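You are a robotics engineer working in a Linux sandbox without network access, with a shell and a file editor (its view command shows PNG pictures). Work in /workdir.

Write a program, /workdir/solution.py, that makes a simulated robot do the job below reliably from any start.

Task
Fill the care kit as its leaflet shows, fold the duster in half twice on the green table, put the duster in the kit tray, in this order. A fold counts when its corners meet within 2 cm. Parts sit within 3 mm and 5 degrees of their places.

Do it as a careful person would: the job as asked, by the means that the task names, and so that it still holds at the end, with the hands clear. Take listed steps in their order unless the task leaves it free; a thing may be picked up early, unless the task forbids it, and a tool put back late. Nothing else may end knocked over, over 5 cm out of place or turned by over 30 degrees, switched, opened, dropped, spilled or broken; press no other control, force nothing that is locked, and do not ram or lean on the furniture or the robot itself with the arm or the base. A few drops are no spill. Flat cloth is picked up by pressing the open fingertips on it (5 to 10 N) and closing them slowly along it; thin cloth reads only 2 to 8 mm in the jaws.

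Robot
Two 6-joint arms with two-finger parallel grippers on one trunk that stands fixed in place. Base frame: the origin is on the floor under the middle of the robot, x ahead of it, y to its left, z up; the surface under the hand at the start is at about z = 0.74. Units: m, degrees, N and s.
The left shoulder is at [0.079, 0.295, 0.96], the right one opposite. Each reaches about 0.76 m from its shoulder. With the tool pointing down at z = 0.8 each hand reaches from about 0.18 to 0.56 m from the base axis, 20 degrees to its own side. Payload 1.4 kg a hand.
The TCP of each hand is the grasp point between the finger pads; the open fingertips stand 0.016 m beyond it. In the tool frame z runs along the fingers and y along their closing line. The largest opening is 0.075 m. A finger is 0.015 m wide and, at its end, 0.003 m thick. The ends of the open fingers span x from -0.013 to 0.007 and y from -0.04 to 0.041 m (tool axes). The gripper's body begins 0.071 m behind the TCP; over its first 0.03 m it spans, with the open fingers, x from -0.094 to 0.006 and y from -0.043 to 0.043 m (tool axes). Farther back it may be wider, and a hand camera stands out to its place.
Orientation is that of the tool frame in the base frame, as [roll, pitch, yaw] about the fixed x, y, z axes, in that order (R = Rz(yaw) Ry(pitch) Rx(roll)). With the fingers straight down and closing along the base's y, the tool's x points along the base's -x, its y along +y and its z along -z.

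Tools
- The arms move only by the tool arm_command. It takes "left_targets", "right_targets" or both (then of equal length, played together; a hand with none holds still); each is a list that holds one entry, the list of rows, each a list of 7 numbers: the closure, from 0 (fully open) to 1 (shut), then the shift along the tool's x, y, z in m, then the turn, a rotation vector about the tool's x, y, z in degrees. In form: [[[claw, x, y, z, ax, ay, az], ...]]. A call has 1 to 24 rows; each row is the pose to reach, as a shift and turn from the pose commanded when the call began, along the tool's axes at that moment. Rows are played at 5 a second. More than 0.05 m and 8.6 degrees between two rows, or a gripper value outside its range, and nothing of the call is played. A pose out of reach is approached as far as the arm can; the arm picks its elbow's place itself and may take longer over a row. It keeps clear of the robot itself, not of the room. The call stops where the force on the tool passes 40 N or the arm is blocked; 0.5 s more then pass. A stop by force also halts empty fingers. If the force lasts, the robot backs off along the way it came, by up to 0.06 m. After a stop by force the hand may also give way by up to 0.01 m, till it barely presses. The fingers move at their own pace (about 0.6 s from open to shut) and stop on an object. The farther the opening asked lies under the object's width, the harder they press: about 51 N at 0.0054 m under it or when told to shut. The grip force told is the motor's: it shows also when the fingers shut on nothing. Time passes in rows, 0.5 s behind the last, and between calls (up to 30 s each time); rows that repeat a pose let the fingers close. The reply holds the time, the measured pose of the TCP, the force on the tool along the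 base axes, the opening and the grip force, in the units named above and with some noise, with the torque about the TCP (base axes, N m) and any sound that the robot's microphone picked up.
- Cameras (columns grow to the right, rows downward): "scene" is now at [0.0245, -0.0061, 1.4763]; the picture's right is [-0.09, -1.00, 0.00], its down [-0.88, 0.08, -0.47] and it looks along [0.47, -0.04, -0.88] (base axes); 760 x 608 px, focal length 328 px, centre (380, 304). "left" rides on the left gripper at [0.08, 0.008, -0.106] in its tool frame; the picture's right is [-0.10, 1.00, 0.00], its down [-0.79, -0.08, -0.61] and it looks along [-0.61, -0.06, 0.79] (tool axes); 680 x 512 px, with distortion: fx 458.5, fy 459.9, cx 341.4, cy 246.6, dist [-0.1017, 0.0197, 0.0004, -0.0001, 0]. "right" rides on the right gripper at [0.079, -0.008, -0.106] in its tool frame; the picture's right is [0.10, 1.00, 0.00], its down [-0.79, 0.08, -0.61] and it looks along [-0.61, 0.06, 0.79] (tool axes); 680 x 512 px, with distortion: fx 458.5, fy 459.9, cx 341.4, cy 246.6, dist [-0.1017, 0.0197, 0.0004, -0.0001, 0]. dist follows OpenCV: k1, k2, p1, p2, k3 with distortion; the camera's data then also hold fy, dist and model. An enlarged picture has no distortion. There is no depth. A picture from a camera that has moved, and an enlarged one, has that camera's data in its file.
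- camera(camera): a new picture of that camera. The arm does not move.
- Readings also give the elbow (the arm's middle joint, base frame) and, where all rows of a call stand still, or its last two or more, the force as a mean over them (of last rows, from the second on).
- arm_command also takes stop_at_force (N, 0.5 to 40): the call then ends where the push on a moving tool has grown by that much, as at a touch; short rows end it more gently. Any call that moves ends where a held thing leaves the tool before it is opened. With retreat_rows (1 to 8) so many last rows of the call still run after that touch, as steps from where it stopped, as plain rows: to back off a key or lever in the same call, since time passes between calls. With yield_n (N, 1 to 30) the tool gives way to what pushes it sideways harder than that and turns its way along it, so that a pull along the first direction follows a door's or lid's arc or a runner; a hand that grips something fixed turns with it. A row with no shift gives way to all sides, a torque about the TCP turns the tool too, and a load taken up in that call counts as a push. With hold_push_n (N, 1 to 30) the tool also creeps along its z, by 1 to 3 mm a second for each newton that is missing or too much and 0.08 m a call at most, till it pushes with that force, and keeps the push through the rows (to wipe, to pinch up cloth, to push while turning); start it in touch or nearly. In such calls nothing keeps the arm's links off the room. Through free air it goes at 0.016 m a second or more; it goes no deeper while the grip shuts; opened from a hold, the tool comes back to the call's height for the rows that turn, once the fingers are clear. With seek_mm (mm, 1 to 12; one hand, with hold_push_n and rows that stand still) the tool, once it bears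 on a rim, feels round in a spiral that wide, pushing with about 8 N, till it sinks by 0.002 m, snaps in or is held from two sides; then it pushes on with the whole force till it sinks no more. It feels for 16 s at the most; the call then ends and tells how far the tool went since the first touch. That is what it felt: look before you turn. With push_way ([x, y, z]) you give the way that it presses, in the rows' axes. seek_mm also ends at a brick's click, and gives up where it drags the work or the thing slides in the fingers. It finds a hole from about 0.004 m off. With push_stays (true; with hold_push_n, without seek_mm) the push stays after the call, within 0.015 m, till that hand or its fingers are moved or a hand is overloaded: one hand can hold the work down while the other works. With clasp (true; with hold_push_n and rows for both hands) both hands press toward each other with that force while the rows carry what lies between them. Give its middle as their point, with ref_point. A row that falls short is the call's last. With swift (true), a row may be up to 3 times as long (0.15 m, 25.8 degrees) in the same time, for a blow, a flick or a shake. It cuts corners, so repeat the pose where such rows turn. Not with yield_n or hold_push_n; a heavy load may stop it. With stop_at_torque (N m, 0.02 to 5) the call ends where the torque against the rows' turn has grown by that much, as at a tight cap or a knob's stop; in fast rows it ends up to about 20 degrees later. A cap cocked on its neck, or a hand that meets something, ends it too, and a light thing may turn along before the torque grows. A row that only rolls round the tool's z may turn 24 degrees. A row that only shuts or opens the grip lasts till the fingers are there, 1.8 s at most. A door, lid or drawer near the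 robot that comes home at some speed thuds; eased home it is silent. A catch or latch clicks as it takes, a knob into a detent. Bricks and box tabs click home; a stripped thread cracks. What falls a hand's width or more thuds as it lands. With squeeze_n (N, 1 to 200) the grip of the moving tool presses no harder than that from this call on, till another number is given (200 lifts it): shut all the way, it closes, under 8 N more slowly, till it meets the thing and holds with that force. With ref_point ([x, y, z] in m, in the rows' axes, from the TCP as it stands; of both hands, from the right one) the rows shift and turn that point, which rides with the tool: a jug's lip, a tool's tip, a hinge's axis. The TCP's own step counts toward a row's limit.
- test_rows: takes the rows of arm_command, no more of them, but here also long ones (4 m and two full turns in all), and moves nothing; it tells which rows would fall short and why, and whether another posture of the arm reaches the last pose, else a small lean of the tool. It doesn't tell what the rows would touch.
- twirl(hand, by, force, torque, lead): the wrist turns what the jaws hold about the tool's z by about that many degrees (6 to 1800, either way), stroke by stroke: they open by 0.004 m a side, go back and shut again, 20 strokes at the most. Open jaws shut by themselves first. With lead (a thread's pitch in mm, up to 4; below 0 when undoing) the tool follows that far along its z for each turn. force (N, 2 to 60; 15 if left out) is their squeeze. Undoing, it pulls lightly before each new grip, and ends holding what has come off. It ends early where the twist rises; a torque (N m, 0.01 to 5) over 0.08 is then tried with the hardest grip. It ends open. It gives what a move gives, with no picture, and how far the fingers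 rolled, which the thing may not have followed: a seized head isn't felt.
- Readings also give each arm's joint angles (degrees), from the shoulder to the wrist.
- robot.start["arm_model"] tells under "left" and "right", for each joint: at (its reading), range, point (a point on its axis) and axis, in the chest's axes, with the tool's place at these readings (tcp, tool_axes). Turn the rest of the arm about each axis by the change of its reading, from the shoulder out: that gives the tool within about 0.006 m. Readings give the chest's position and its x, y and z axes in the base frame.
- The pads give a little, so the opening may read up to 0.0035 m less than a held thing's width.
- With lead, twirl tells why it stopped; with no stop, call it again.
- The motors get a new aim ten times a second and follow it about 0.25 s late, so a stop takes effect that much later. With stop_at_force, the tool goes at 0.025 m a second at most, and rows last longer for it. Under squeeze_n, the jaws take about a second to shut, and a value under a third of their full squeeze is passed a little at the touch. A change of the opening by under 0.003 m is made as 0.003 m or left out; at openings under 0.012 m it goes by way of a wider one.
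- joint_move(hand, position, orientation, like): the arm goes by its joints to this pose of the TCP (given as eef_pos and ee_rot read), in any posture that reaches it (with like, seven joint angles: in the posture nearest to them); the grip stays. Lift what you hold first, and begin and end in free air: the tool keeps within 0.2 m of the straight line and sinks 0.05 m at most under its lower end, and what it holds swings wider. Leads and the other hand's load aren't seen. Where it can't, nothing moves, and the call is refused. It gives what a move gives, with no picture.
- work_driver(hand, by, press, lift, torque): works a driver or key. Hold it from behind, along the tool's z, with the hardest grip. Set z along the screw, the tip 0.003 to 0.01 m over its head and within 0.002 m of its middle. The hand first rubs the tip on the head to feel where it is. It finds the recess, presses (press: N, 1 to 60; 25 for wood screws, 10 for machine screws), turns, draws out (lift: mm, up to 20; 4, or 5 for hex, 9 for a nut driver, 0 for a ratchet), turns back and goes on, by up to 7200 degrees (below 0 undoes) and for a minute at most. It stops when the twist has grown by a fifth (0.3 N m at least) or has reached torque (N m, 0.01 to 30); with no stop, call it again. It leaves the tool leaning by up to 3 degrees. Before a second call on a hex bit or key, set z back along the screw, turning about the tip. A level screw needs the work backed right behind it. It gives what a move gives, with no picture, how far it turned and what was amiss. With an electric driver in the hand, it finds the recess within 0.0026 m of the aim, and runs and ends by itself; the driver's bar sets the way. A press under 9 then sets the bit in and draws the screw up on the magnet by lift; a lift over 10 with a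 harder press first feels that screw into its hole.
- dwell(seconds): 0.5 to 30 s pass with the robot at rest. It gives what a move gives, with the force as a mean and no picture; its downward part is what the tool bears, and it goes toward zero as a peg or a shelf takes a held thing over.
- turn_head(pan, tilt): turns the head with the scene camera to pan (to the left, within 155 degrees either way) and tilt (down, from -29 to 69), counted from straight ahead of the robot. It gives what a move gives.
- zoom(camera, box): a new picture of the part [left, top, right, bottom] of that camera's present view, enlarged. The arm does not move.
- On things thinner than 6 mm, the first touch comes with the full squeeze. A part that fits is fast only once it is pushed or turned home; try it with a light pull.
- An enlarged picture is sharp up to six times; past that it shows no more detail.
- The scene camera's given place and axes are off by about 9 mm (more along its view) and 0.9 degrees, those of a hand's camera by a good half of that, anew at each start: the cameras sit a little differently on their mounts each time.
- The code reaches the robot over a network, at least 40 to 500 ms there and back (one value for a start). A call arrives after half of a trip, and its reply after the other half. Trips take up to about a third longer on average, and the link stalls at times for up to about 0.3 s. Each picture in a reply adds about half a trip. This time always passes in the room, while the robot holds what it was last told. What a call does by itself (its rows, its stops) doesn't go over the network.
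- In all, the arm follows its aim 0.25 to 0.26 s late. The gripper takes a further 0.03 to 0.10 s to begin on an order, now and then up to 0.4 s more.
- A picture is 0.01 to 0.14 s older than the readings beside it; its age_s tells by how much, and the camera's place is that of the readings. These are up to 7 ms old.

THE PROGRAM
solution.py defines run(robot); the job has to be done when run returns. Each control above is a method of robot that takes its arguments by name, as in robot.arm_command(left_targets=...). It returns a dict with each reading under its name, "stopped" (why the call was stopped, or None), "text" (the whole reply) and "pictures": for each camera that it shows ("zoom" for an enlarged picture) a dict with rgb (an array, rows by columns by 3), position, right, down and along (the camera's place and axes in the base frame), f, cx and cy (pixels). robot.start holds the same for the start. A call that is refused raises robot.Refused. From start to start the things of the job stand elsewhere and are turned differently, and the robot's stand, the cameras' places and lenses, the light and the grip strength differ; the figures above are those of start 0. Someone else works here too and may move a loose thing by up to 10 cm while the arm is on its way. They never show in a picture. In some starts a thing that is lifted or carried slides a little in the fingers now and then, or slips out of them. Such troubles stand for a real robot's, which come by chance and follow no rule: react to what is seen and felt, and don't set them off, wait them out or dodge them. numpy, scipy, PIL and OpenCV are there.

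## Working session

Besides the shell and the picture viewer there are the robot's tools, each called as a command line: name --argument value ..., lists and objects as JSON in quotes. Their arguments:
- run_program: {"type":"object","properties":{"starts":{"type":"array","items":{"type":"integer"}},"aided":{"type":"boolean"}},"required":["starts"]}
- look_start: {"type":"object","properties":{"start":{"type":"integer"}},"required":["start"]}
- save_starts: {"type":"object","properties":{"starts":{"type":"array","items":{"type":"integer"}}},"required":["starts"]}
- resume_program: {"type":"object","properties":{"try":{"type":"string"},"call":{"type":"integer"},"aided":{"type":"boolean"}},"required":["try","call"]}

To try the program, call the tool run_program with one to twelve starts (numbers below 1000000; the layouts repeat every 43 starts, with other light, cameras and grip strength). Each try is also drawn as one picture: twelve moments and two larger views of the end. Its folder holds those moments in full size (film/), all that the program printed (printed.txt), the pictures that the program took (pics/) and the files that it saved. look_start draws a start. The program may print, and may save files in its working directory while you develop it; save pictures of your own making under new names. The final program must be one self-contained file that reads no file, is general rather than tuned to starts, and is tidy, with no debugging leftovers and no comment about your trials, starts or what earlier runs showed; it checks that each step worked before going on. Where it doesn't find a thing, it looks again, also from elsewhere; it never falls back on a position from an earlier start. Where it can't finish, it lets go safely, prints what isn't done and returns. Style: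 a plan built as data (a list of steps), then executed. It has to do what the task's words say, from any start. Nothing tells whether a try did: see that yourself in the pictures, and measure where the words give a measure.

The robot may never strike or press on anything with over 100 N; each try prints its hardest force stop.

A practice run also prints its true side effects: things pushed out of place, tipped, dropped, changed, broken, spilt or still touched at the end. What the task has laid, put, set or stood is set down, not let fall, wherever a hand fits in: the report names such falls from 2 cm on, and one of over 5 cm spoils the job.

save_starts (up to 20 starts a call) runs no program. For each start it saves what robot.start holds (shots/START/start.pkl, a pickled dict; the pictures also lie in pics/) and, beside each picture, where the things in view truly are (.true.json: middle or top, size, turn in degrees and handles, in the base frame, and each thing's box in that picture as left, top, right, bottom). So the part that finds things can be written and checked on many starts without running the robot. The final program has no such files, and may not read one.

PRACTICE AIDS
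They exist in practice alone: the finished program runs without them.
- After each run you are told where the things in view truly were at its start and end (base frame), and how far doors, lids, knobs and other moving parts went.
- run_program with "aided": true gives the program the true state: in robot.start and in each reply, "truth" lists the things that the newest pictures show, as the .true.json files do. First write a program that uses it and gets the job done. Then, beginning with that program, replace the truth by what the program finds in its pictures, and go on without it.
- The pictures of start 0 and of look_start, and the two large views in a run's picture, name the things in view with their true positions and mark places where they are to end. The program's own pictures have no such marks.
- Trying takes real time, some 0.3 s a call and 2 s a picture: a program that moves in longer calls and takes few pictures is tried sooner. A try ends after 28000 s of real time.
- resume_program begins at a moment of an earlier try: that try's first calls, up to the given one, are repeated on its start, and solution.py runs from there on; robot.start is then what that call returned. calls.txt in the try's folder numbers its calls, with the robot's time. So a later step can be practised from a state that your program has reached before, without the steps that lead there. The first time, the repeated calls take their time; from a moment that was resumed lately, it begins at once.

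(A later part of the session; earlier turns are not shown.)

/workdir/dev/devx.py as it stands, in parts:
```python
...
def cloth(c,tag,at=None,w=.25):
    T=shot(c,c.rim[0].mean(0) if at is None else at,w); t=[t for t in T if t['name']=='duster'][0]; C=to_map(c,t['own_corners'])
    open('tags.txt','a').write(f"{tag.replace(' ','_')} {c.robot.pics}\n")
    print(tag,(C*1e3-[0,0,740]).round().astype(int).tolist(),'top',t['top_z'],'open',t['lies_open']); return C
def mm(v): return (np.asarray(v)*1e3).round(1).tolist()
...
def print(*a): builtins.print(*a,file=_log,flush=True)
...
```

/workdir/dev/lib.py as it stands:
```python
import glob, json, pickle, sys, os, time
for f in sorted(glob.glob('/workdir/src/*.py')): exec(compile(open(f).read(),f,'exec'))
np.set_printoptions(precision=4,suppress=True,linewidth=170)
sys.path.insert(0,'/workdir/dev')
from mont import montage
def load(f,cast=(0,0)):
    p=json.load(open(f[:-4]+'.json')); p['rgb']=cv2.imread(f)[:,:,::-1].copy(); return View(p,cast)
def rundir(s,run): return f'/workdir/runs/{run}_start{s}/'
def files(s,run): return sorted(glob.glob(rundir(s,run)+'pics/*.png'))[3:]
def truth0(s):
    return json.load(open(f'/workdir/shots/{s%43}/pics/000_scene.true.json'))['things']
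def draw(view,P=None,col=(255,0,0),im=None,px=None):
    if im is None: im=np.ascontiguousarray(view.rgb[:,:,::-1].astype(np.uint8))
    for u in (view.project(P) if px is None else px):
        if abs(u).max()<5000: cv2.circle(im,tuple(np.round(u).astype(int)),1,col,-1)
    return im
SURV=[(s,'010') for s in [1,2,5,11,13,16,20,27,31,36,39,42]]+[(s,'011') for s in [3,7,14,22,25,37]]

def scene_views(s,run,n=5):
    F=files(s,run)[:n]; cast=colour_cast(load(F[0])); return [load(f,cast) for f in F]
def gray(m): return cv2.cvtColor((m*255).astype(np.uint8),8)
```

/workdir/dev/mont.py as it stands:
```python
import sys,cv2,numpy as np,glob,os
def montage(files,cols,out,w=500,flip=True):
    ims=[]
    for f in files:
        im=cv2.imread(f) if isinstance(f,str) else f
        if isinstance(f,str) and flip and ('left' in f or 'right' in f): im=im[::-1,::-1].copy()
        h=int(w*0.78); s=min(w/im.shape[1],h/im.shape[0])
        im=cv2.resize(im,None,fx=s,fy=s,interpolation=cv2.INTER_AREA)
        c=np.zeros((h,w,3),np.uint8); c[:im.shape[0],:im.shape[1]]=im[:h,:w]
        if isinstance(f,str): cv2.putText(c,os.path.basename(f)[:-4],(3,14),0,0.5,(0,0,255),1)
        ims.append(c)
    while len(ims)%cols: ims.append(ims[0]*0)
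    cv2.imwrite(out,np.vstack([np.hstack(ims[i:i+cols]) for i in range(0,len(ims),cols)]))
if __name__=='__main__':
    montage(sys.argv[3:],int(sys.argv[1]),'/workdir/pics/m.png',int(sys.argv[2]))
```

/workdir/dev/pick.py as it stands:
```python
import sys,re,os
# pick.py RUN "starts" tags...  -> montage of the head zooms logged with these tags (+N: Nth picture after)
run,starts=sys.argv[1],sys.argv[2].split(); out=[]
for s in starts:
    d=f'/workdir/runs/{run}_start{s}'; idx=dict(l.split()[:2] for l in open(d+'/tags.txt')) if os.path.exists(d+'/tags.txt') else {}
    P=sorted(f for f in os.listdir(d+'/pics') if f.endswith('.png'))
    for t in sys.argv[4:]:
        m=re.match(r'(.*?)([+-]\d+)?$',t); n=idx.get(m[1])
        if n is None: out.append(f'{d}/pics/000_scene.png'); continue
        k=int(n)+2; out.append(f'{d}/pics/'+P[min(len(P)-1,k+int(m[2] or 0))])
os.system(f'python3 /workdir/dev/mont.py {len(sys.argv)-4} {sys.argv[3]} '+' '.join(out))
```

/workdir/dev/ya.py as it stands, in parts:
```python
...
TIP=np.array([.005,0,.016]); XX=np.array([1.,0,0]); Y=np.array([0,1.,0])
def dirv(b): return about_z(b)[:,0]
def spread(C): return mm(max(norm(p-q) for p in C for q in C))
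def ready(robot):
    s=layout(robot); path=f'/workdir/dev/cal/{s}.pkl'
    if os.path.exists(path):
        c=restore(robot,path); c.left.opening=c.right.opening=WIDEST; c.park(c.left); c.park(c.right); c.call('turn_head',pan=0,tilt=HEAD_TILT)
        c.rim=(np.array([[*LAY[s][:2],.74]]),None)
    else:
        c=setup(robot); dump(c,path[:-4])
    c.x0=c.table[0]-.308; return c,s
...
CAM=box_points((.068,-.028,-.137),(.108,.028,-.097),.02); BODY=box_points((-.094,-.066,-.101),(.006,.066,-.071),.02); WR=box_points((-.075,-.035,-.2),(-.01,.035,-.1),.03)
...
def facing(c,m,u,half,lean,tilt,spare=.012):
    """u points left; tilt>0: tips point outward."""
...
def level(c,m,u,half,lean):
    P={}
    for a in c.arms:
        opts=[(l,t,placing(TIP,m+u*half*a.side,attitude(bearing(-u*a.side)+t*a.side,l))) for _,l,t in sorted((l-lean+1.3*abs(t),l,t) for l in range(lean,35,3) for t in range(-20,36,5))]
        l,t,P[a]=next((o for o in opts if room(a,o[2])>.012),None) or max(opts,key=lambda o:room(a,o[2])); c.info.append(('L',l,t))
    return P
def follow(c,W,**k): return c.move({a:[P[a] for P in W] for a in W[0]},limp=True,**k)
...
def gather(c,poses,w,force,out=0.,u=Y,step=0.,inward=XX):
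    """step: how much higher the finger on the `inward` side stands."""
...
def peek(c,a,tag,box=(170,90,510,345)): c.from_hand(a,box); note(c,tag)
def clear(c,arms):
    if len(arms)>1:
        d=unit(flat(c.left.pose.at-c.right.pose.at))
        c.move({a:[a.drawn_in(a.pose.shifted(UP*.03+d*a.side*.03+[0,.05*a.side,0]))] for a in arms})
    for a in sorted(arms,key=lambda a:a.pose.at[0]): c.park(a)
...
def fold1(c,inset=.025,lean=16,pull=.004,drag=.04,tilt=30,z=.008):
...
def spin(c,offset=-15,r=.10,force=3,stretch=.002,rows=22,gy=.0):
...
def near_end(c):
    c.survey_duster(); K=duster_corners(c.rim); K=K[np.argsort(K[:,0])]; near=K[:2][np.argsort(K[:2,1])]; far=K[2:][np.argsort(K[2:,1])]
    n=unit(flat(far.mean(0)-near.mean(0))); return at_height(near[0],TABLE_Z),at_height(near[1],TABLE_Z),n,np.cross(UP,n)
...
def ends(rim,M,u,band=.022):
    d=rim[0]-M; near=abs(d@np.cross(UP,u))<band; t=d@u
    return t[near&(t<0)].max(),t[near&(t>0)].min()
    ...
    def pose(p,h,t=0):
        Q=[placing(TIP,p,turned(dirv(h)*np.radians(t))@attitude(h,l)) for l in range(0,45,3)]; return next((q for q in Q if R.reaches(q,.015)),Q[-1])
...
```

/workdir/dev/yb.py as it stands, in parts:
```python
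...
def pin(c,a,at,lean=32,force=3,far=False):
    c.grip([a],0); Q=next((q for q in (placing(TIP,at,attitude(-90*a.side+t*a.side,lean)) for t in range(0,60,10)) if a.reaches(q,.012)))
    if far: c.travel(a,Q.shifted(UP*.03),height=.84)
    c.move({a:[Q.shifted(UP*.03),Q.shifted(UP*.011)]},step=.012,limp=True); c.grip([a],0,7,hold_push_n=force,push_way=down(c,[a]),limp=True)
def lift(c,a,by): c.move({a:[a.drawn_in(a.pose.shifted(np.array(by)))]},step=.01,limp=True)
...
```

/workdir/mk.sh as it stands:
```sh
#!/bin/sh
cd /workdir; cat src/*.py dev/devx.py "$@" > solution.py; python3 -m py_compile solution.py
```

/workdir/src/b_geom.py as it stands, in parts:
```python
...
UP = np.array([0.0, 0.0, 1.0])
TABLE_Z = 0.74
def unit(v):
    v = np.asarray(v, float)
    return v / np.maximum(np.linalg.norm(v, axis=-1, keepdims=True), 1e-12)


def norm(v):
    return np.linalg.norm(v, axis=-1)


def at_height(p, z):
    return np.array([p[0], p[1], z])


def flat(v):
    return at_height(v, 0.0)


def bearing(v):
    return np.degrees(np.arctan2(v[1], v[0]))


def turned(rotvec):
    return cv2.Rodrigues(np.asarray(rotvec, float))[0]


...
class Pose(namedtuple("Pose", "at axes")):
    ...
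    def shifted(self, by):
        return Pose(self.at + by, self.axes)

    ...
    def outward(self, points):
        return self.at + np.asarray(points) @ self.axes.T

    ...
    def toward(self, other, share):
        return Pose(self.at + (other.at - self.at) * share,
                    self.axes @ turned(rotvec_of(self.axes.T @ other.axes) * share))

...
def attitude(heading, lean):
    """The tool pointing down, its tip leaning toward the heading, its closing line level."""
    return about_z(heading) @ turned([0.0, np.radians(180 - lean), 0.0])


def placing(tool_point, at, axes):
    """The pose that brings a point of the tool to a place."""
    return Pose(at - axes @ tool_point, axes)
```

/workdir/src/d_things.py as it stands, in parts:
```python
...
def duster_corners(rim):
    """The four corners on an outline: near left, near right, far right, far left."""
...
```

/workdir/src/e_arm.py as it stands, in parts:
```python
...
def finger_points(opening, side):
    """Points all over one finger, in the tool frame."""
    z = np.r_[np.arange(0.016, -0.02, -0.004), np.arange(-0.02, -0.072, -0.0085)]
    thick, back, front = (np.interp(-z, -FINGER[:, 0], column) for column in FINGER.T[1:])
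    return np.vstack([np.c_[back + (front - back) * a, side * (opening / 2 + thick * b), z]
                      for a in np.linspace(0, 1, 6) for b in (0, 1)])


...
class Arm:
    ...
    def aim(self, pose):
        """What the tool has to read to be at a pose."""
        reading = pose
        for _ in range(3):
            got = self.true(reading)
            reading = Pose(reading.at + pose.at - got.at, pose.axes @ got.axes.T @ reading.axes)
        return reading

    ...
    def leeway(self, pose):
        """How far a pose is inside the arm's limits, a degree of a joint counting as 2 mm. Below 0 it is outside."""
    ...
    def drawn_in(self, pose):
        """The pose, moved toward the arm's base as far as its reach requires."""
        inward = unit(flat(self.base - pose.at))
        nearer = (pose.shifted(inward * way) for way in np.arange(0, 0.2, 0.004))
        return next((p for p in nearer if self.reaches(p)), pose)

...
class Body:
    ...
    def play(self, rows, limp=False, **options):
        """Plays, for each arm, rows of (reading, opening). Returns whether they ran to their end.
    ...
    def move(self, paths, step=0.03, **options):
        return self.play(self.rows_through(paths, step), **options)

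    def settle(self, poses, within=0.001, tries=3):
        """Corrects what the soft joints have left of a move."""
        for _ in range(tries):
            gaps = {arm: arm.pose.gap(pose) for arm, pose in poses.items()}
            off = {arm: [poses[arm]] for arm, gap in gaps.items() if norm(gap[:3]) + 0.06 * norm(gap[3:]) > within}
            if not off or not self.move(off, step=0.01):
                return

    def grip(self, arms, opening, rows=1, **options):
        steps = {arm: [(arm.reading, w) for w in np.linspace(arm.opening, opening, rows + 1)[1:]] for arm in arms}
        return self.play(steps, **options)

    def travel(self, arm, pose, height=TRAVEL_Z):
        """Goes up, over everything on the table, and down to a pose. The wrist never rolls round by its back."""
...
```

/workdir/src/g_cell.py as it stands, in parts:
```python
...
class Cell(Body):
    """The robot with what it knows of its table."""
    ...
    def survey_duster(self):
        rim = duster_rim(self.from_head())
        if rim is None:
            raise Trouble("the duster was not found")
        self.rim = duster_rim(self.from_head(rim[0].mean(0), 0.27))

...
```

View /workdir/pics/m.png

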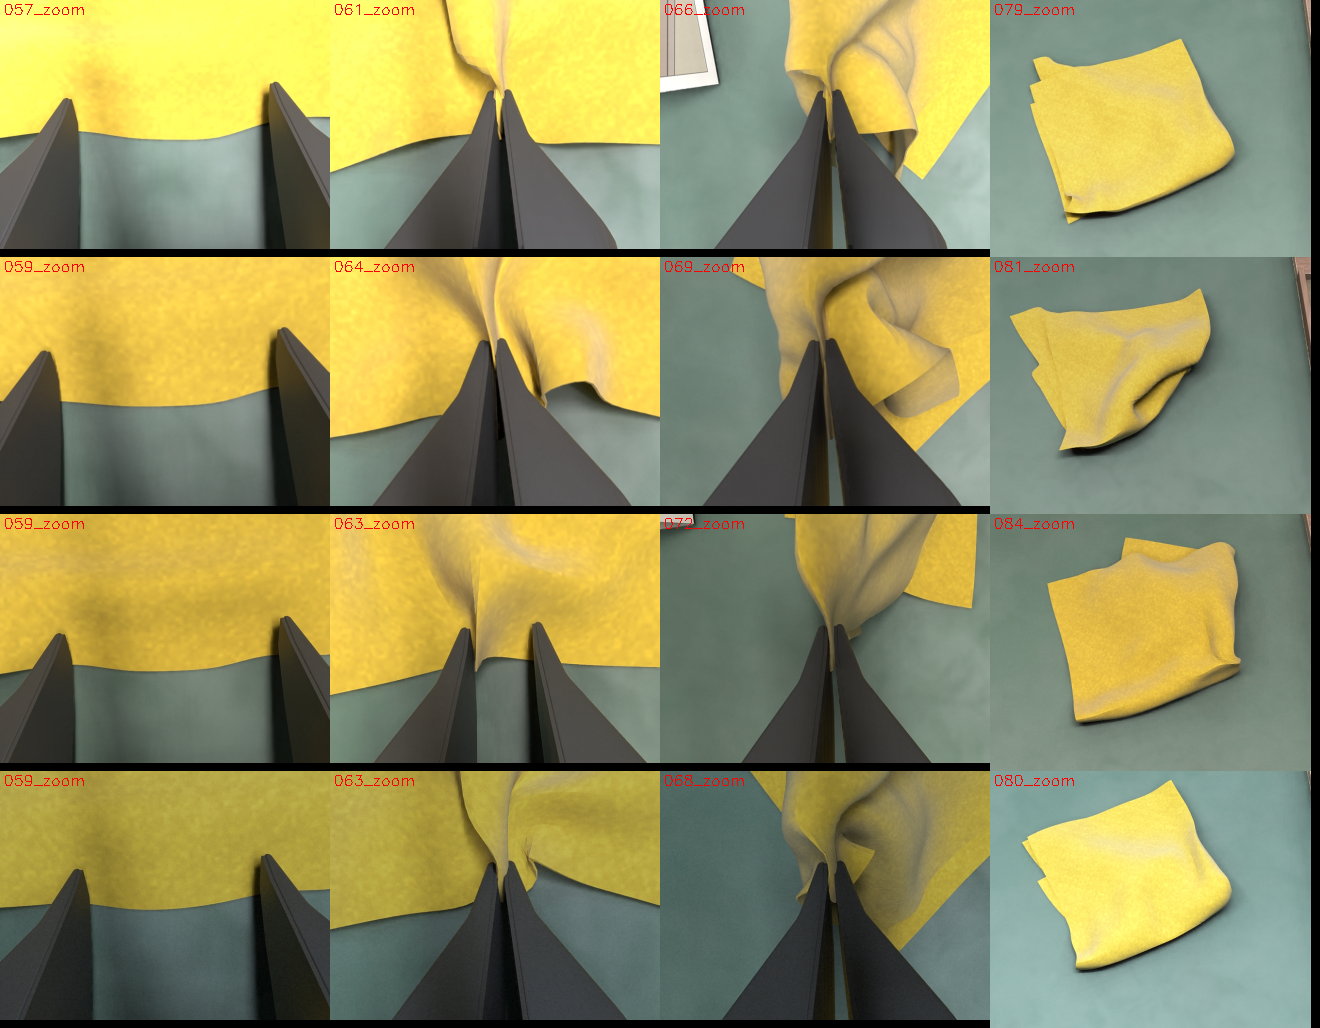

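```bash
cd /workdir && ls runs/043_start10/film; python3 dev/pick.py 043 "10" 660 _pinched jawsR; cp pics/m.png pics/m1.png; python3 dev/mont.py 2 660 runs/043_start10/film/*0[89]*.png pics/m1.png
```

```text
00_0s.png
01_7s.png
02_19s.png
03_42s.png
04_55s.png
05_64s.png
06_74s.png
07_89s.png
08_101s.png
09_107s.png
10_131s.png
11_143s.png
```

View /workdir/pics/m.png

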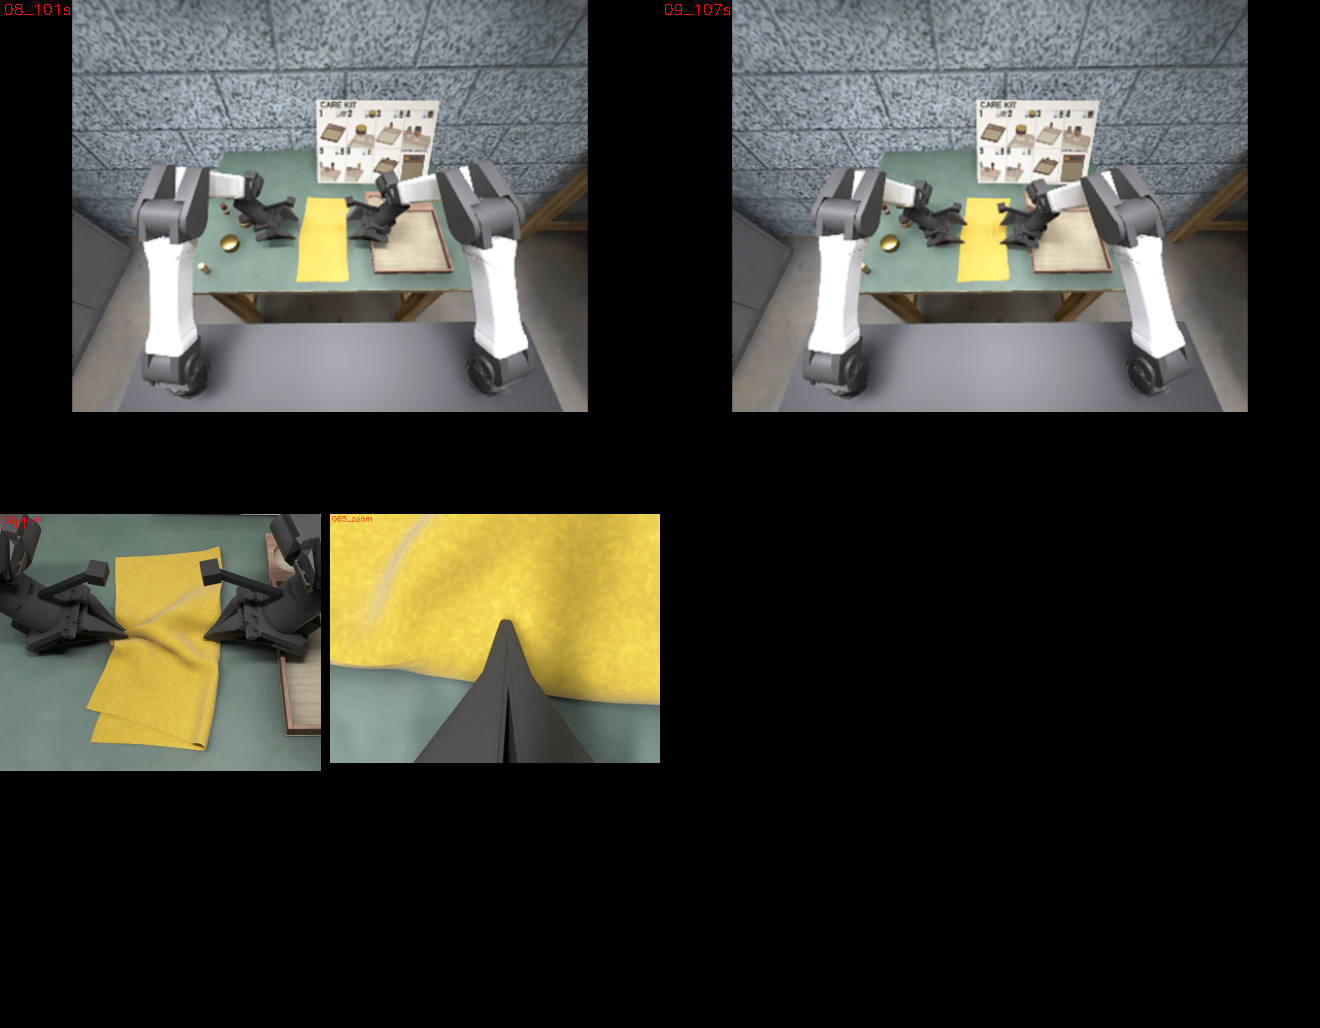

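```bash
cd /workdir
cat > dev/yd.py <<'EOF'
def floor(c,P,m=.004):
    x,y=(P[:,:2]-[c.table[0]-.105,c.table[1]-.266]).T; z=np.full(len(P),.74)
    inside=(abs(x)<.158+m)&(abs(y)<.118+m); z[inside]=.766
    z[(abs(x+.041)<.111-m)&(abs(y)<.112-m)]=.745; z[(x>.078)&inside]=.825; z[P[:,0]<.165+m]=.84; return z
def clearance(c,a,p,w):
    F=p.outward(np.vstack([finger_points(w,s) for s in(-1,1)])); B=p.outward(np.vstack([CAM,BODY,WR]))
    return min((F[:,2]-floor(c,F)).min()+.008,(B[:,2]-floor(c,B,.012)).min()-.004,a.leeway(p)-.01)
def hand(a,at,u,lean,tilt): return placing(TIP,at,turned(-u*np.radians(tilt))@attitude(bearing(-u*a.side),lean))
def pair(c,m,u,half,leans,tilt,w=0.,quiet=False,lower=0.):
    """Poses as near as possible to these leans and tilt. lower: the place is that of the lower finger, jaws this far open."""
    P={}; info=[]; n=np.cross(u,UP)
    for a,lean in zip(c.arms,leans):
        best=None
        for _,l,t in sorted((abs(t-tilt)+1.5*(l-lean),l,t) for l in range(lean,lean+21,5) for t in range(0,61,5)):
            p=hand(a,m+u*half*a.side,u,l,t).shifted((n*np.cos(np.radians(t))+UP*np.sin(np.radians(t)))*(lower/2+.0035*(lower>0))); r=clearance(c,a,p,max(w,lower))
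            if best is None or r>best[0]: best=r,l,t,p
            if r>0: break
        P[a]=best[3]; info+=[best[1],best[2]]+([round(best[0]*1e3)] if best[0]<0 else [])
    if not quiet: c.info.append(tuple(info))
    c.fits=len(info)==4; return P
def state(c,tag,at,w=.15):
    D=cloth(c,'_'+tag,at,w); E=D-D[1]; print(' ',tag,'SPREAD',spread(D),'vs B1: T2',mm(E[2])[:2],'T3',mm(E[3]),'B0',mm(E[0])); return D
def flip(c,C,a0=-.004,w=.041,force=12,ia=.013,ic=.022,lean=28,pull=0,tilt=-25,grip=.036,zl=.012,out=.008,side=.016,wo=.03,fwd=.008,st=.0005):
    R,Lf=c.right,c.left; Cl,O,n,u=near_end(c); d=a0+w/2; c.info=[]
    ats={R:Cl+n*(d-.002)+u*ic,Lf:O+n*(d-.003)-u*ia}; M=(ats[R]+ats[Lf])/2; half=norm(ats[R]-ats[Lf])/2; v=unit(ats[Lf]-ats[R])
    got=gather(c,level(c,M,v,half,lean),w,force,out,u,{Lf:st},n); half=norm(got[R]-got[Lf])/2+pull; peek(c,Lf,'jaws')
    D=cloth(c,'_pinched',M+n*.1,.22); print(' gath',mm((D-C)@n),'half',mm(half)); M=at_height((got[R]+got[Lf])/2,TABLE_Z); assert .001<min(a.width for a in c.arms)<.01
    F=max(c.x0+.215,.48); B=np.array([F-.178,M[1],TABLE_Z+.17])
    follow(c,[facing(c,M+UP*.025,u,half,lean,5),facing(c,(M+B)/2+UP*.01,u,half,lean,15),facing(c,B,Y,half,lean,15)],step=.015)
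    D=cloth(c,'_dragged',B+[.18,0,-.17],.18)
    far=at_height(D[[1,2]].mean(0),TABLE_Z); n=unit(flat(far-B)-Y*(half+side)); u=np.cross(UP,n); E=far-u*(half+side)-n*grip; mid=E-n*.03
    P=lambda x,z,t:facing(c,E+n*x+UP*z,u,half,lean,t)
    Q=P(0,zl,tilt); follow(c,[P(-.12,.135,5),P(-.075,.075,tilt*.7),P(-.04,.03,tilt),P(-.015,zl+.004,tilt),Q],step=.012); c.settle(Q,.002,1)
    state(c,'flipped',mid); c.grip(c.arms,wo,6,limp=True); c.move({a:[a.drawn_in(a.pose.shifted(UP*.035+n*fwd))] for a in c.arms},step=.008,limp=True)
    clear(c,c.arms); return state(c,'rough',mid)
def shut_on(c,arms,Q,G,w):
    c.play({a:[(a.aim(Q[a].toward(G[a],k)),w*(1-k)) for k in np.linspace(0,1,8)[1:]]+[(a.aim(G[a]),0)]*2 for a in arms},limp=True)
def scoop(c,C,reach=.028,w=.05,tilt=50,pinned=True,leans=(30,22),ir=.026,il=.022,gap=.0015):
    R,Lf=c.right,c.left; c.survey_duster(); K=duster_corners(c.rim); u=unit(flat(K[0]-K[1])); n=np.cross(u,UP); M=at_height(K.mean(0),TABLE_Z); c.info=[]
    t0,t1=ends(c.rim,M-n*.045,u,.015); a,b=t0+ir,t1-il; half=(b-a)/2; M=M+u*(a+b)/2
    e=[ends(c.rim,M+u*half*s,n,.012)[0] for s in(1,-1)]; E=M+n*np.mean(e); print(' crease',mm(e),'half',mm(half),'far-crease',mm((C[1]-E)@n),'dir',round(bearing(n)))
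    Q=pair(c,E+n*reach+UP*gap,u,half,leans,tilt,lower=w); G=pair(c,E+n*(reach+.002)+UP*.005,u,half,leans,c.info[-1][1]); O={a:p.shifted(-n*(reach+.014)) for a,p in Q.items()}
    def enter(arms):
        c.grip(arms,w,limp=True)
        for a in arms: c.travel(a,O[a].shifted(UP*.04),height=.84)
        c.move({a:[O[a].shifted(UP*.003)] for a in arms},step=.02,limp=True); c.settle({a:O[a] for a in arms},tries=2)
        c.move({a:[Q[a],Q[a]] for a in arms},step=.006,limp=True); print(' in',[mm(a.pose.at-Q[a].at) for a in arms],c.stopped and c.stopped[:50])
        for a in arms: peek(c,a,'in'+a.name[0],(130,60,550,376))
        shut_on(c,arms,Q,G,w)
    if pinned:
        pin(c,Lf,E+n*.105+u*.01,30,far=True); enter([R]); lift(c,Lf,UP*.04+Y*.03); D=state(c,'half',M); print('   moved',mm((D-C)[1])[:2]); enter([Lf])
    else: enter(c.arms)
    D=state(c,'held',M); print('   moved',mm((D-C)[1])[:2],[a.width for a in c.arms],c.info); peek(c,Lf,'heldl',(130,60,550,376))
    return E+n*reach,u,half,leans
def hang_lay(c,M,u,half,leans,end,v,drag=.03,H=.152,tilt=45,tag='a',over=0.,shake=0):
    c.info=[]; n=np.cross(u,UP); k=np.cross(v,UP); top=at_height(end+k*(H-.02+drag),end[2]-.008+H); half+=.002
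    P=lambda m,u,t:pair(c,m,u,half,leans,t)
    W=[P(at_height(M+n*.01,.775),u,40),P(at_height(M+n*.05,.83),u,25),P(at_height(M+n*.09,.74+H+over),u,10)]+[P(top+UP*over,v,10)]*(over>0)+[P(top,v,10)]; follow(c,W,step=.015)
    if shake:
        for _ in range(2): c.play({a:[(a.aim(p.shifted(k*d)),0) for d in(.03,-.03,.03,-.03,0,0,0,0)] for a,p in W[-1].items()},limp=True,swift=True)
    D=cloth(c,'_hang'+tag,top-UP*.08,.2); print('  hang z',mm(D[:,2]-top[2]),'x',mm((D-top)@k)); peek(c,c.left,'hang'+tag,(130,60,550,376))
    follow(c,[P((top+end+k*.02)/2-UP*drag*.2,v,tilt*.6),P(end+k*.02+UP*.006,v,tilt-5),P(end,v,tilt)],step=.012); print('  plan',c.info); state(c,'laid'+tag,end+k*.06)
    Q={a:a.pose for a in c.arms}; w=.036; O={a:p.shifted(p.axes[:,1]*np.sign(p.axes[2,1])*w*.42) for a,p in Q.items()}
    c.play({a:[(a.aim(Q[a].toward(O[a],s)),w*s) for s in(.25,.5,.75,1,1)] for a in Q},limp=True); state(c,'open'+tag,end+k*.06); return Q,O,w
def to_tray(c,M,u,half,leans,H=.152,drag=.015):
    centre=np.array([c.table[0]-.146,c.table[1]-.266,.745])
    for dy,rho in sorted(((dy,rho) for dy in np.arange(.01,.12,.01) for rho in(0,12)),key=lambda o:o[0]+o[1]*.001):
        v=dirv(90+rho); k=np.cross(v,UP); z=.008 if dy<.035 else .03; end=centre+[-.012,dy,z]-k*.05; top=at_height(end+k*(H-.02+drag),.745+H+.028)
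        if all((pair(c,m,v,half,leans,t,quiet=True),c.fits)[1] for m,t in((top,10),(top-UP*.028,10),(end,45))): break
    print(' tray dy',mm(dy),'rho',rho)
    Q,O,w=hang_lay(c,M,u,half,leans,end,v,drag,H-(z-.008),tag='t',over=.028)
    c.move({a:[a.drawn_in(p.shifted(-p.axes[:,2]*d+UP*e)) for d,e in((.02,0),(.045,0),(.06,.03))] for a,p in O.items()},step=.008,limp=True)
    clear(c,c.arms); D=state(c,'TRAY',centre,.17); print('  at',mm(D[1]-centre))
EOF
cat > dev/y1.py <<'EOF'
def experiment(robot):
    c,s=ready(robot); fold1(c); C=spin(c)
    J,K,L={0:({},{},{}),10:({},dict(pinned=False),{}),14:(dict(a0=.004,w=.052,grip=.052),{},{}),28:(dict(a0=.004,w=.052,grip=.052),{},dict(shake=1)),29:({},dict(pinned=False,reach=.022),dict(drag=.06)),8:(dict(a0=-.003,w=.055,grip=.05),{},dict(drag=.06))}[s]; print('VAR',J,K,L)
    C=flip(c,C,**J); M,u,half,leans=scoop(c,C,**K)
    end=np.array([max(.35,c.x0+.07),M[1],TABLE_Z+.008]); Q,O,w=hang_lay(c,M,u,half,leans,end,Y,**L)
    shut_on(c,c.arms,O,Q,w); state(c,'again',end+XX*.06); to_tray(c,end,Y,half,leans)
EOF
./mk.sh dev/ya.py dev/yb.py dev/yd.py dev/y1.py
cat > dev/t33.py <<'EOF'
exec(open('/workdir/dev/lib.py').read())
for f in 'abd': exec(open(f'/workdir/dev/y{f}.py').read())
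class R: start=pickle.load(open('shots/0/start.pkl','rb'))
c=Cell(R)
for a in c.arms: a.aim=lambda p:p
for tx,ty in((.535,-.02),(.585,-.02),(.585,-.07),(.585,-.12),(.635,-.02),(.635,-.07),(.585,.08),(.485,.03)):
    c.table=np.array([tx,ty,0]); c.info=[]; t0=time.time(); half=.055; leans=(30,22); H=.152; drag=.015
    pair(c,np.array([max(tx-.308+.215,.48)-.135,max(0,ty),.7415]),Y,half,leans,50,lower=.05)
    centre=np.array([c.table[0]-.146,c.table[1]-.266,.745])
    for dy,rho in sorted(((dy,rho) for dy in np.arange(.01,.12,.01) for rho in(0,12)),key=lambda o:o[0]+o[1]*.001):
        v=dirv(90+rho); k=np.cross(v,UP); z=.008 if dy<.035 else .03; end=centre+[-.012,dy,z]-k*.05; top=at_height(end+k*(H-.02+drag),.745+H+.028)
        if all((pair(c,m,v,half,leans,t,quiet=True),c.fits)[1] for m,t in((top,10),(top-UP*.028,10),(end,45))): break
    for m,t in((top,10),(top-UP*.028,10),(end,45)): pair(c,m,v,half,leans,t)
    print(tx,ty,round(dy,3),rho,c.info,round(time.time()-t0,1))
EOF
python3 dev/t33.py
```

```text
0.535 -0.02 0.01 0 [(30, 50, 22, 50), (35, 35, 22, 10), (30, 40, 22, 10), (30, 40, 22, 25)] 0.1
0.585 -0.02 0.01 0 [(30, 50, 22, 50), (30, 55, 22, 10), (30, 50, 22, 10), (30, 45, 22, 40)] 0.1
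0.585 -0.07 0.01 0 [(30, 50, 22, 50), (40, 60, 22, 10), (45, 50, 22, 10), (30, 45, 22, 15)] 0.1
0.585 -0.12 0.04 0 [(30, 50, 22, 50), (50, 60, 22, 10), (45, 60, 22, 10), (30, 45, 22, 0)] 0.4
0.635 -0.02 0.01 0 [(30, 50, 22, 50), (35, 60, 22, 15), (35, 60, 22, 10), (30, 45, 22, 45)] 0.1
0.635 -0.07 0.02 0 [(30, 50, 22, 50), (50, 60, 22, 15), (50, 60, 22, 10), (30, 45, 22, 45)] 0.2
0.585 0.08 0.01 0 [(30, 45, 22, 50), (30, 30, 22, 10), (30, 25, 22, 10), (30, 45, 22, 35)] 0.0
0.485 0.03 0.01 0 [(30, 50, 22, 50), (30, 20, 22, 10), (30, 15, 22, 10), (30, 15, 22, 10)] 0.1
```

run_program --starts '[0,10,14,28,29,8]' --aided true

```text
start 0: the program ran to its end; ended at 225 s after 106 calls; force stops 0; side effects: none; picture: runs/044_start0/film.png
truly, at the start (base frame, m): polish tin middle [0.356, 0.335, 0.755], turned 120.0 degrees; oil bottle middle [0.445, 0.283, 0.779], turned 68.0 degrees; buffing brush middle [0.637, 0.288, 0.759], turned 42.0 degrees; filler stick middle [0.701, 0.227, 0.765], turned -64.0 degrees; filler stick middle [0.264, 0.264, 0.765], turned -78.0 degrees; duster middle [0.423, 0.032, 0.74], its own corners [[0.253, 0.196, 0.741], [0.262, -0.128, 0.741], [0.585, -0.125, 0.741], [0.576, 0.198, 0.741]], 100% lying open; green table top [0.535, -0.02, 0.74], turned -90.0 degrees; kit tray top [0.389, -0.286, 0.745], turned -90.0 degrees; kit tray middle [0.43, -0.286, 0.753], turned -90.0 degrees
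truly, at the end (base frame, m): polish tin middle [0.356, 0.335, 0.755], turned 120.0 degrees; oil bottle middle [0.445, 0.283, 0.779], turned 68.0 degrees; buffing brush middle [0.637, 0.288, 0.759], turned 42.0 degrees; filler stick middle [0.701, 0.227, 0.765], turned -64.0 degrees; filler stick middle [0.264, 0.264, 0.765], turned -78.0 degrees; duster middle [0.383, -0.307, 0.756], its own corners [[0.449, -0.24, 0.746], [0.451, -0.264, 0.746], [0.496, -0.28, 0.746], [0.459, -0.279, 0.76]], 25% lying open; green table top [0.535, -0.02, 0.74], turned -90.0 degrees; kit tray top [0.389, -0.286, 0.745], turned -90.0 degrees

start 10: the program ran to its end; ended at 194 s after 95 calls; force stops 0; side effects: none; picture: runs/044_start10/film.png
truly, at the start (base frame, m): polish tin middle [0.428, 0.342, 0.755], turned -80.0 degrees; oil bottle middle [0.648, 0.422, 0.779], turned -50.0 degrees; buffing brush middle [0.514, 0.308, 0.759], turned -131.0 degrees; filler stick middle [0.561, 0.388, 0.765], turned 73.0 degrees; filler stick middle [0.338, 0.396, 0.765], turned 82.0 degrees; duster middle [0.489, 0.084, 0.74], its own corners [[0.312, 0.242, 0.741], [0.333, -0.081, 0.741], [0.655, -0.067, 0.741], [0.635, 0.256, 0.741]], 100% lying open; green table top [0.585, 0.03, 0.74], turned -90.0 degrees; kit tray top [0.439, -0.236, 0.745], turned -90.0 degrees; kit tray middle [0.48, -0.236, 0.753], turned -90.0 degrees
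truly, at the end (base frame, m): polish tin middle [0.428, 0.342, 0.755], turned -80.0 degrees; oil bottle middle [0.648, 0.422, 0.779], turned -50.0 degrees; buffing brush middle [0.514, 0.308, 0.759], turned -131.0 degrees; filler stick middle [0.561, 0.388, 0.765], turned 73.0 degrees; filler stick middle [0.338, 0.396, 0.765], turned 82.0 degrees; duster middle [0.444, -0.242, 0.751], its own corners [[0.52, -0.169, 0.749], [0.457, -0.195, 0.745], [0.532, -0.187, 0.746], [0.529, -0.203, 0.749]], 27% lying open; green table top [0.585, 0.03, 0.74], turned -90.0 degrees; kit tray top [0.439, -0.236, 0.745], turned -90.0 degrees

start 14: the program ran to its end; ended at 204 s after 106 calls; force stops 0; side effects: none; picture: runs/044_start14/film.png
truly, at the start (base frame, m): polish tin middle [0.423, 0.418, 0.755], turned 28.0 degrees; oil bottle middle [0.679, 0.383, 0.779], turned -144.0 degrees; buffing brush middle [0.544, 0.39, 0.759], turned 39.0 degrees; filler stick middle [0.738, 0.304, 0.765], turned 170.0 degrees; filler stick middle [0.523, 0.318, 0.765], turned 159.0 degrees; duster middle [0.537, 0.109, 0.74], its own corners [[0.358, 0.264, 0.741], [0.383, -0.058, 0.741], [0.705, -0.04, 0.741], [0.68, 0.282, 0.741]], 100% lying open; green table top [0.635, 0.03, 0.74], turned -90.0 degrees; kit tray top [0.489, -0.236, 0.745], turned -90.0 degrees; kit tray middle [0.53, -0.236, 0.753], turned -90.0 degrees
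truly, at the end (base frame, m): polish tin middle [0.423, 0.418, 0.755], turned 28.0 degrees; oil bottle middle [0.679, 0.383, 0.779], turned -144.0 degrees; buffing brush middle [0.544, 0.39, 0.759], turned 39.0 degrees; filler stick middle [0.738, 0.304, 0.765], turned 170.0 degrees; filler stick middle [0.523, 0.318, 0.765], turned 159.0 degrees; duster middle [0.539, -0.196, 0.761], its own corners [[0.398, -0.328, 0.746], [0.564, -0.096, 0.777], [0.646, -0.101, 0.755], [0.602, -0.141, 0.76]], 29% lying open; green table top [0.635, 0.03, 0.74], turned -90.0 degrees; kit tray top [0.489, -0.236, 0.745], turned -90.0 degrees

start 28: the program ran to its end; ended at 213 s after 105 calls; force stops 0; side effects: none; picture: runs/044_start28/film.png
truly, at the start (base frame, m): polish tin middle [0.632, 0.287, 0.755], turned 166.0 degrees; oil bottle middle [0.336, 0.251, 0.779], turned -75.0 degrees; buffing brush middle [0.282, 0.401, 0.759], turned -177.0 degrees; filler stick middle [0.551, 0.331, 0.765], turned 133.0 degrees; filler stick middle [0.334, 0.373, 0.765], turned -18.0 degrees; duster middle [0.435, 0.049, 0.74], its own corners [[0.238, 0.181, 0.741], [0.303, -0.136, 0.741], [0.621, -0.077, 0.741], [0.556, 0.239, 0.741]], 100% lying open; green table top [0.535, -0.02, 0.74], turned -90.0 degrees; kit tray top [0.389, -0.286, 0.745], turned -90.0 degrees; kit tray middle [0.43, -0.286, 0.753], turned -90.0 degrees
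truly, at the end (base frame, m): polish tin middle [0.632, 0.287, 0.755], turned 166.0 degrees; oil bottle middle [0.336, 0.251, 0.779], turned -75.0 degrees; buffing brush middle [0.282, 0.401, 0.759], turned -177.0 degrees; filler stick middle [0.551, 0.331, 0.765], turned 133.0 degrees; filler stick middle [0.334, 0.373, 0.765], turned -18.0 degrees; duster middle [0.41, -0.317, 0.761], its own corners [[0.442, -0.236, 0.761], [0.437, -0.261, 0.746], [0.47, -0.267, 0.746], [0.468, -0.273, 0.749]], 19% lying open; green table top [0.535, -0.02, 0.74], turned -90.0 degrees; kit tray top [0.389, -0.286, 0.745], turned -90.0 degrees

start 29: the program ran to its end; ended at 200 s after 93 calls; force stops 5, the hardest at 53 N; side effects: none; picture: runs/044_start29/film.png
truly, at the start (base frame, m): polish tin middle [0.556, 0.252, 0.755], turned -106.0 degrees; oil bottle middle [0.402, 0.236, 0.779], turned -160.0 degrees; buffing brush middle [0.468, 0.302, 0.759], turned -52.0 degrees; filler stick middle [0.468, 0.389, 0.765], turned -61.0 degrees; filler stick middle [0.609, 0.331, 0.765], turned 7.0 degrees; duster middle [0.549, 0.019, 0.74], its own corners [[0.373, 0.178, 0.741], [0.391, -0.145, 0.741], [0.714, -0.133, 0.741], [0.696, 0.189, 0.741]], 100% lying open; green table top [0.635, -0.02, 0.74], turned -90.0 degrees; kit tray top [0.489, -0.286, 0.745], turned -90.0 degrees; kit tray middle [0.53, -0.286, 0.753], turned -90.0 degrees
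truly, at the end (base frame, m): polish tin middle [0.556, 0.252, 0.755], turned -106.0 degrees; oil bottle middle [0.402, 0.236, 0.779], turned -160.0 degrees; buffing brush middle [0.468, 0.302, 0.759], turned -52.0 degrees; filler stick middle [0.468, 0.389, 0.765], turned -61.0 degrees; filler stick middle [0.609, 0.331, 0.765], turned 7.0 degrees; duster middle [0.465, -0.008, 0.744], its own corners [[0.515, 0.077, 0.749], [0.544, 0.073, 0.741], [0.539, 0.08, 0.741], [0.534, 0.063, 0.747]], 28% lying open; green table top [0.635, -0.02, 0.74], turned -90.0 degrees; kit tray top [0.472, -0.286, 0.745], turned -89.0 degrees

start 8: the program ran to its end; ended at 225 s after 106 calls; force stops 0; side effects: none; picture: runs/044_start8/film.png
truly, at the start (base frame, m): polish tin middle [0.301, 0.248, 0.755], turned 179.0 degrees; oil bottle middle [0.621, 0.328, 0.779], turned 78.0 degrees; buffing brush middle [0.386, 0.275, 0.759], turned 40.0 degrees; filler stick middle [0.478, 0.333, 0.765], turned -32.0 degrees; filler stick middle [0.456, 0.285, 0.765], turned -167.0 degrees; duster middle [0.434, 0.024, 0.74], its own corners [[0.269, 0.193, 0.741], [0.268, -0.131, 0.741], [0.591, -0.137, 0.741], [0.592, 0.186, 0.741]], 100% lying open; green table top [0.535, -0.02, 0.74], turned -90.0 degrees; kit tray top [0.389, -0.286, 0.745], turned -90.0 degrees; kit tray middle [0.43, -0.286, 0.753], turned -90.0 degrees
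truly, at the end (base frame, m): polish tin middle [0.301, 0.248, 0.755], turned 179.0 degrees; oil bottle middle [0.621, 0.328, 0.779], turned 78.0 degrees; buffing brush middle [0.386, 0.275, 0.759], turned 40.0 degrees; filler stick middle [0.478, 0.333, 0.765], turned -32.0 degrees; filler stick middle [0.456, 0.285, 0.765], turned -167.0 degrees; duster middle [0.403, -0.321, 0.759], its own corners [[0.491, -0.295, 0.749], [0.429, -0.268, 0.747], [0.464, -0.277, 0.746], [0.484, -0.303, 0.758]], 21% lying open; green table top [0.535, -0.02, 0.74], turned -90.0 degrees; kit tray top [0.388, -0.286, 0.745], turned -90.0 degrees
```

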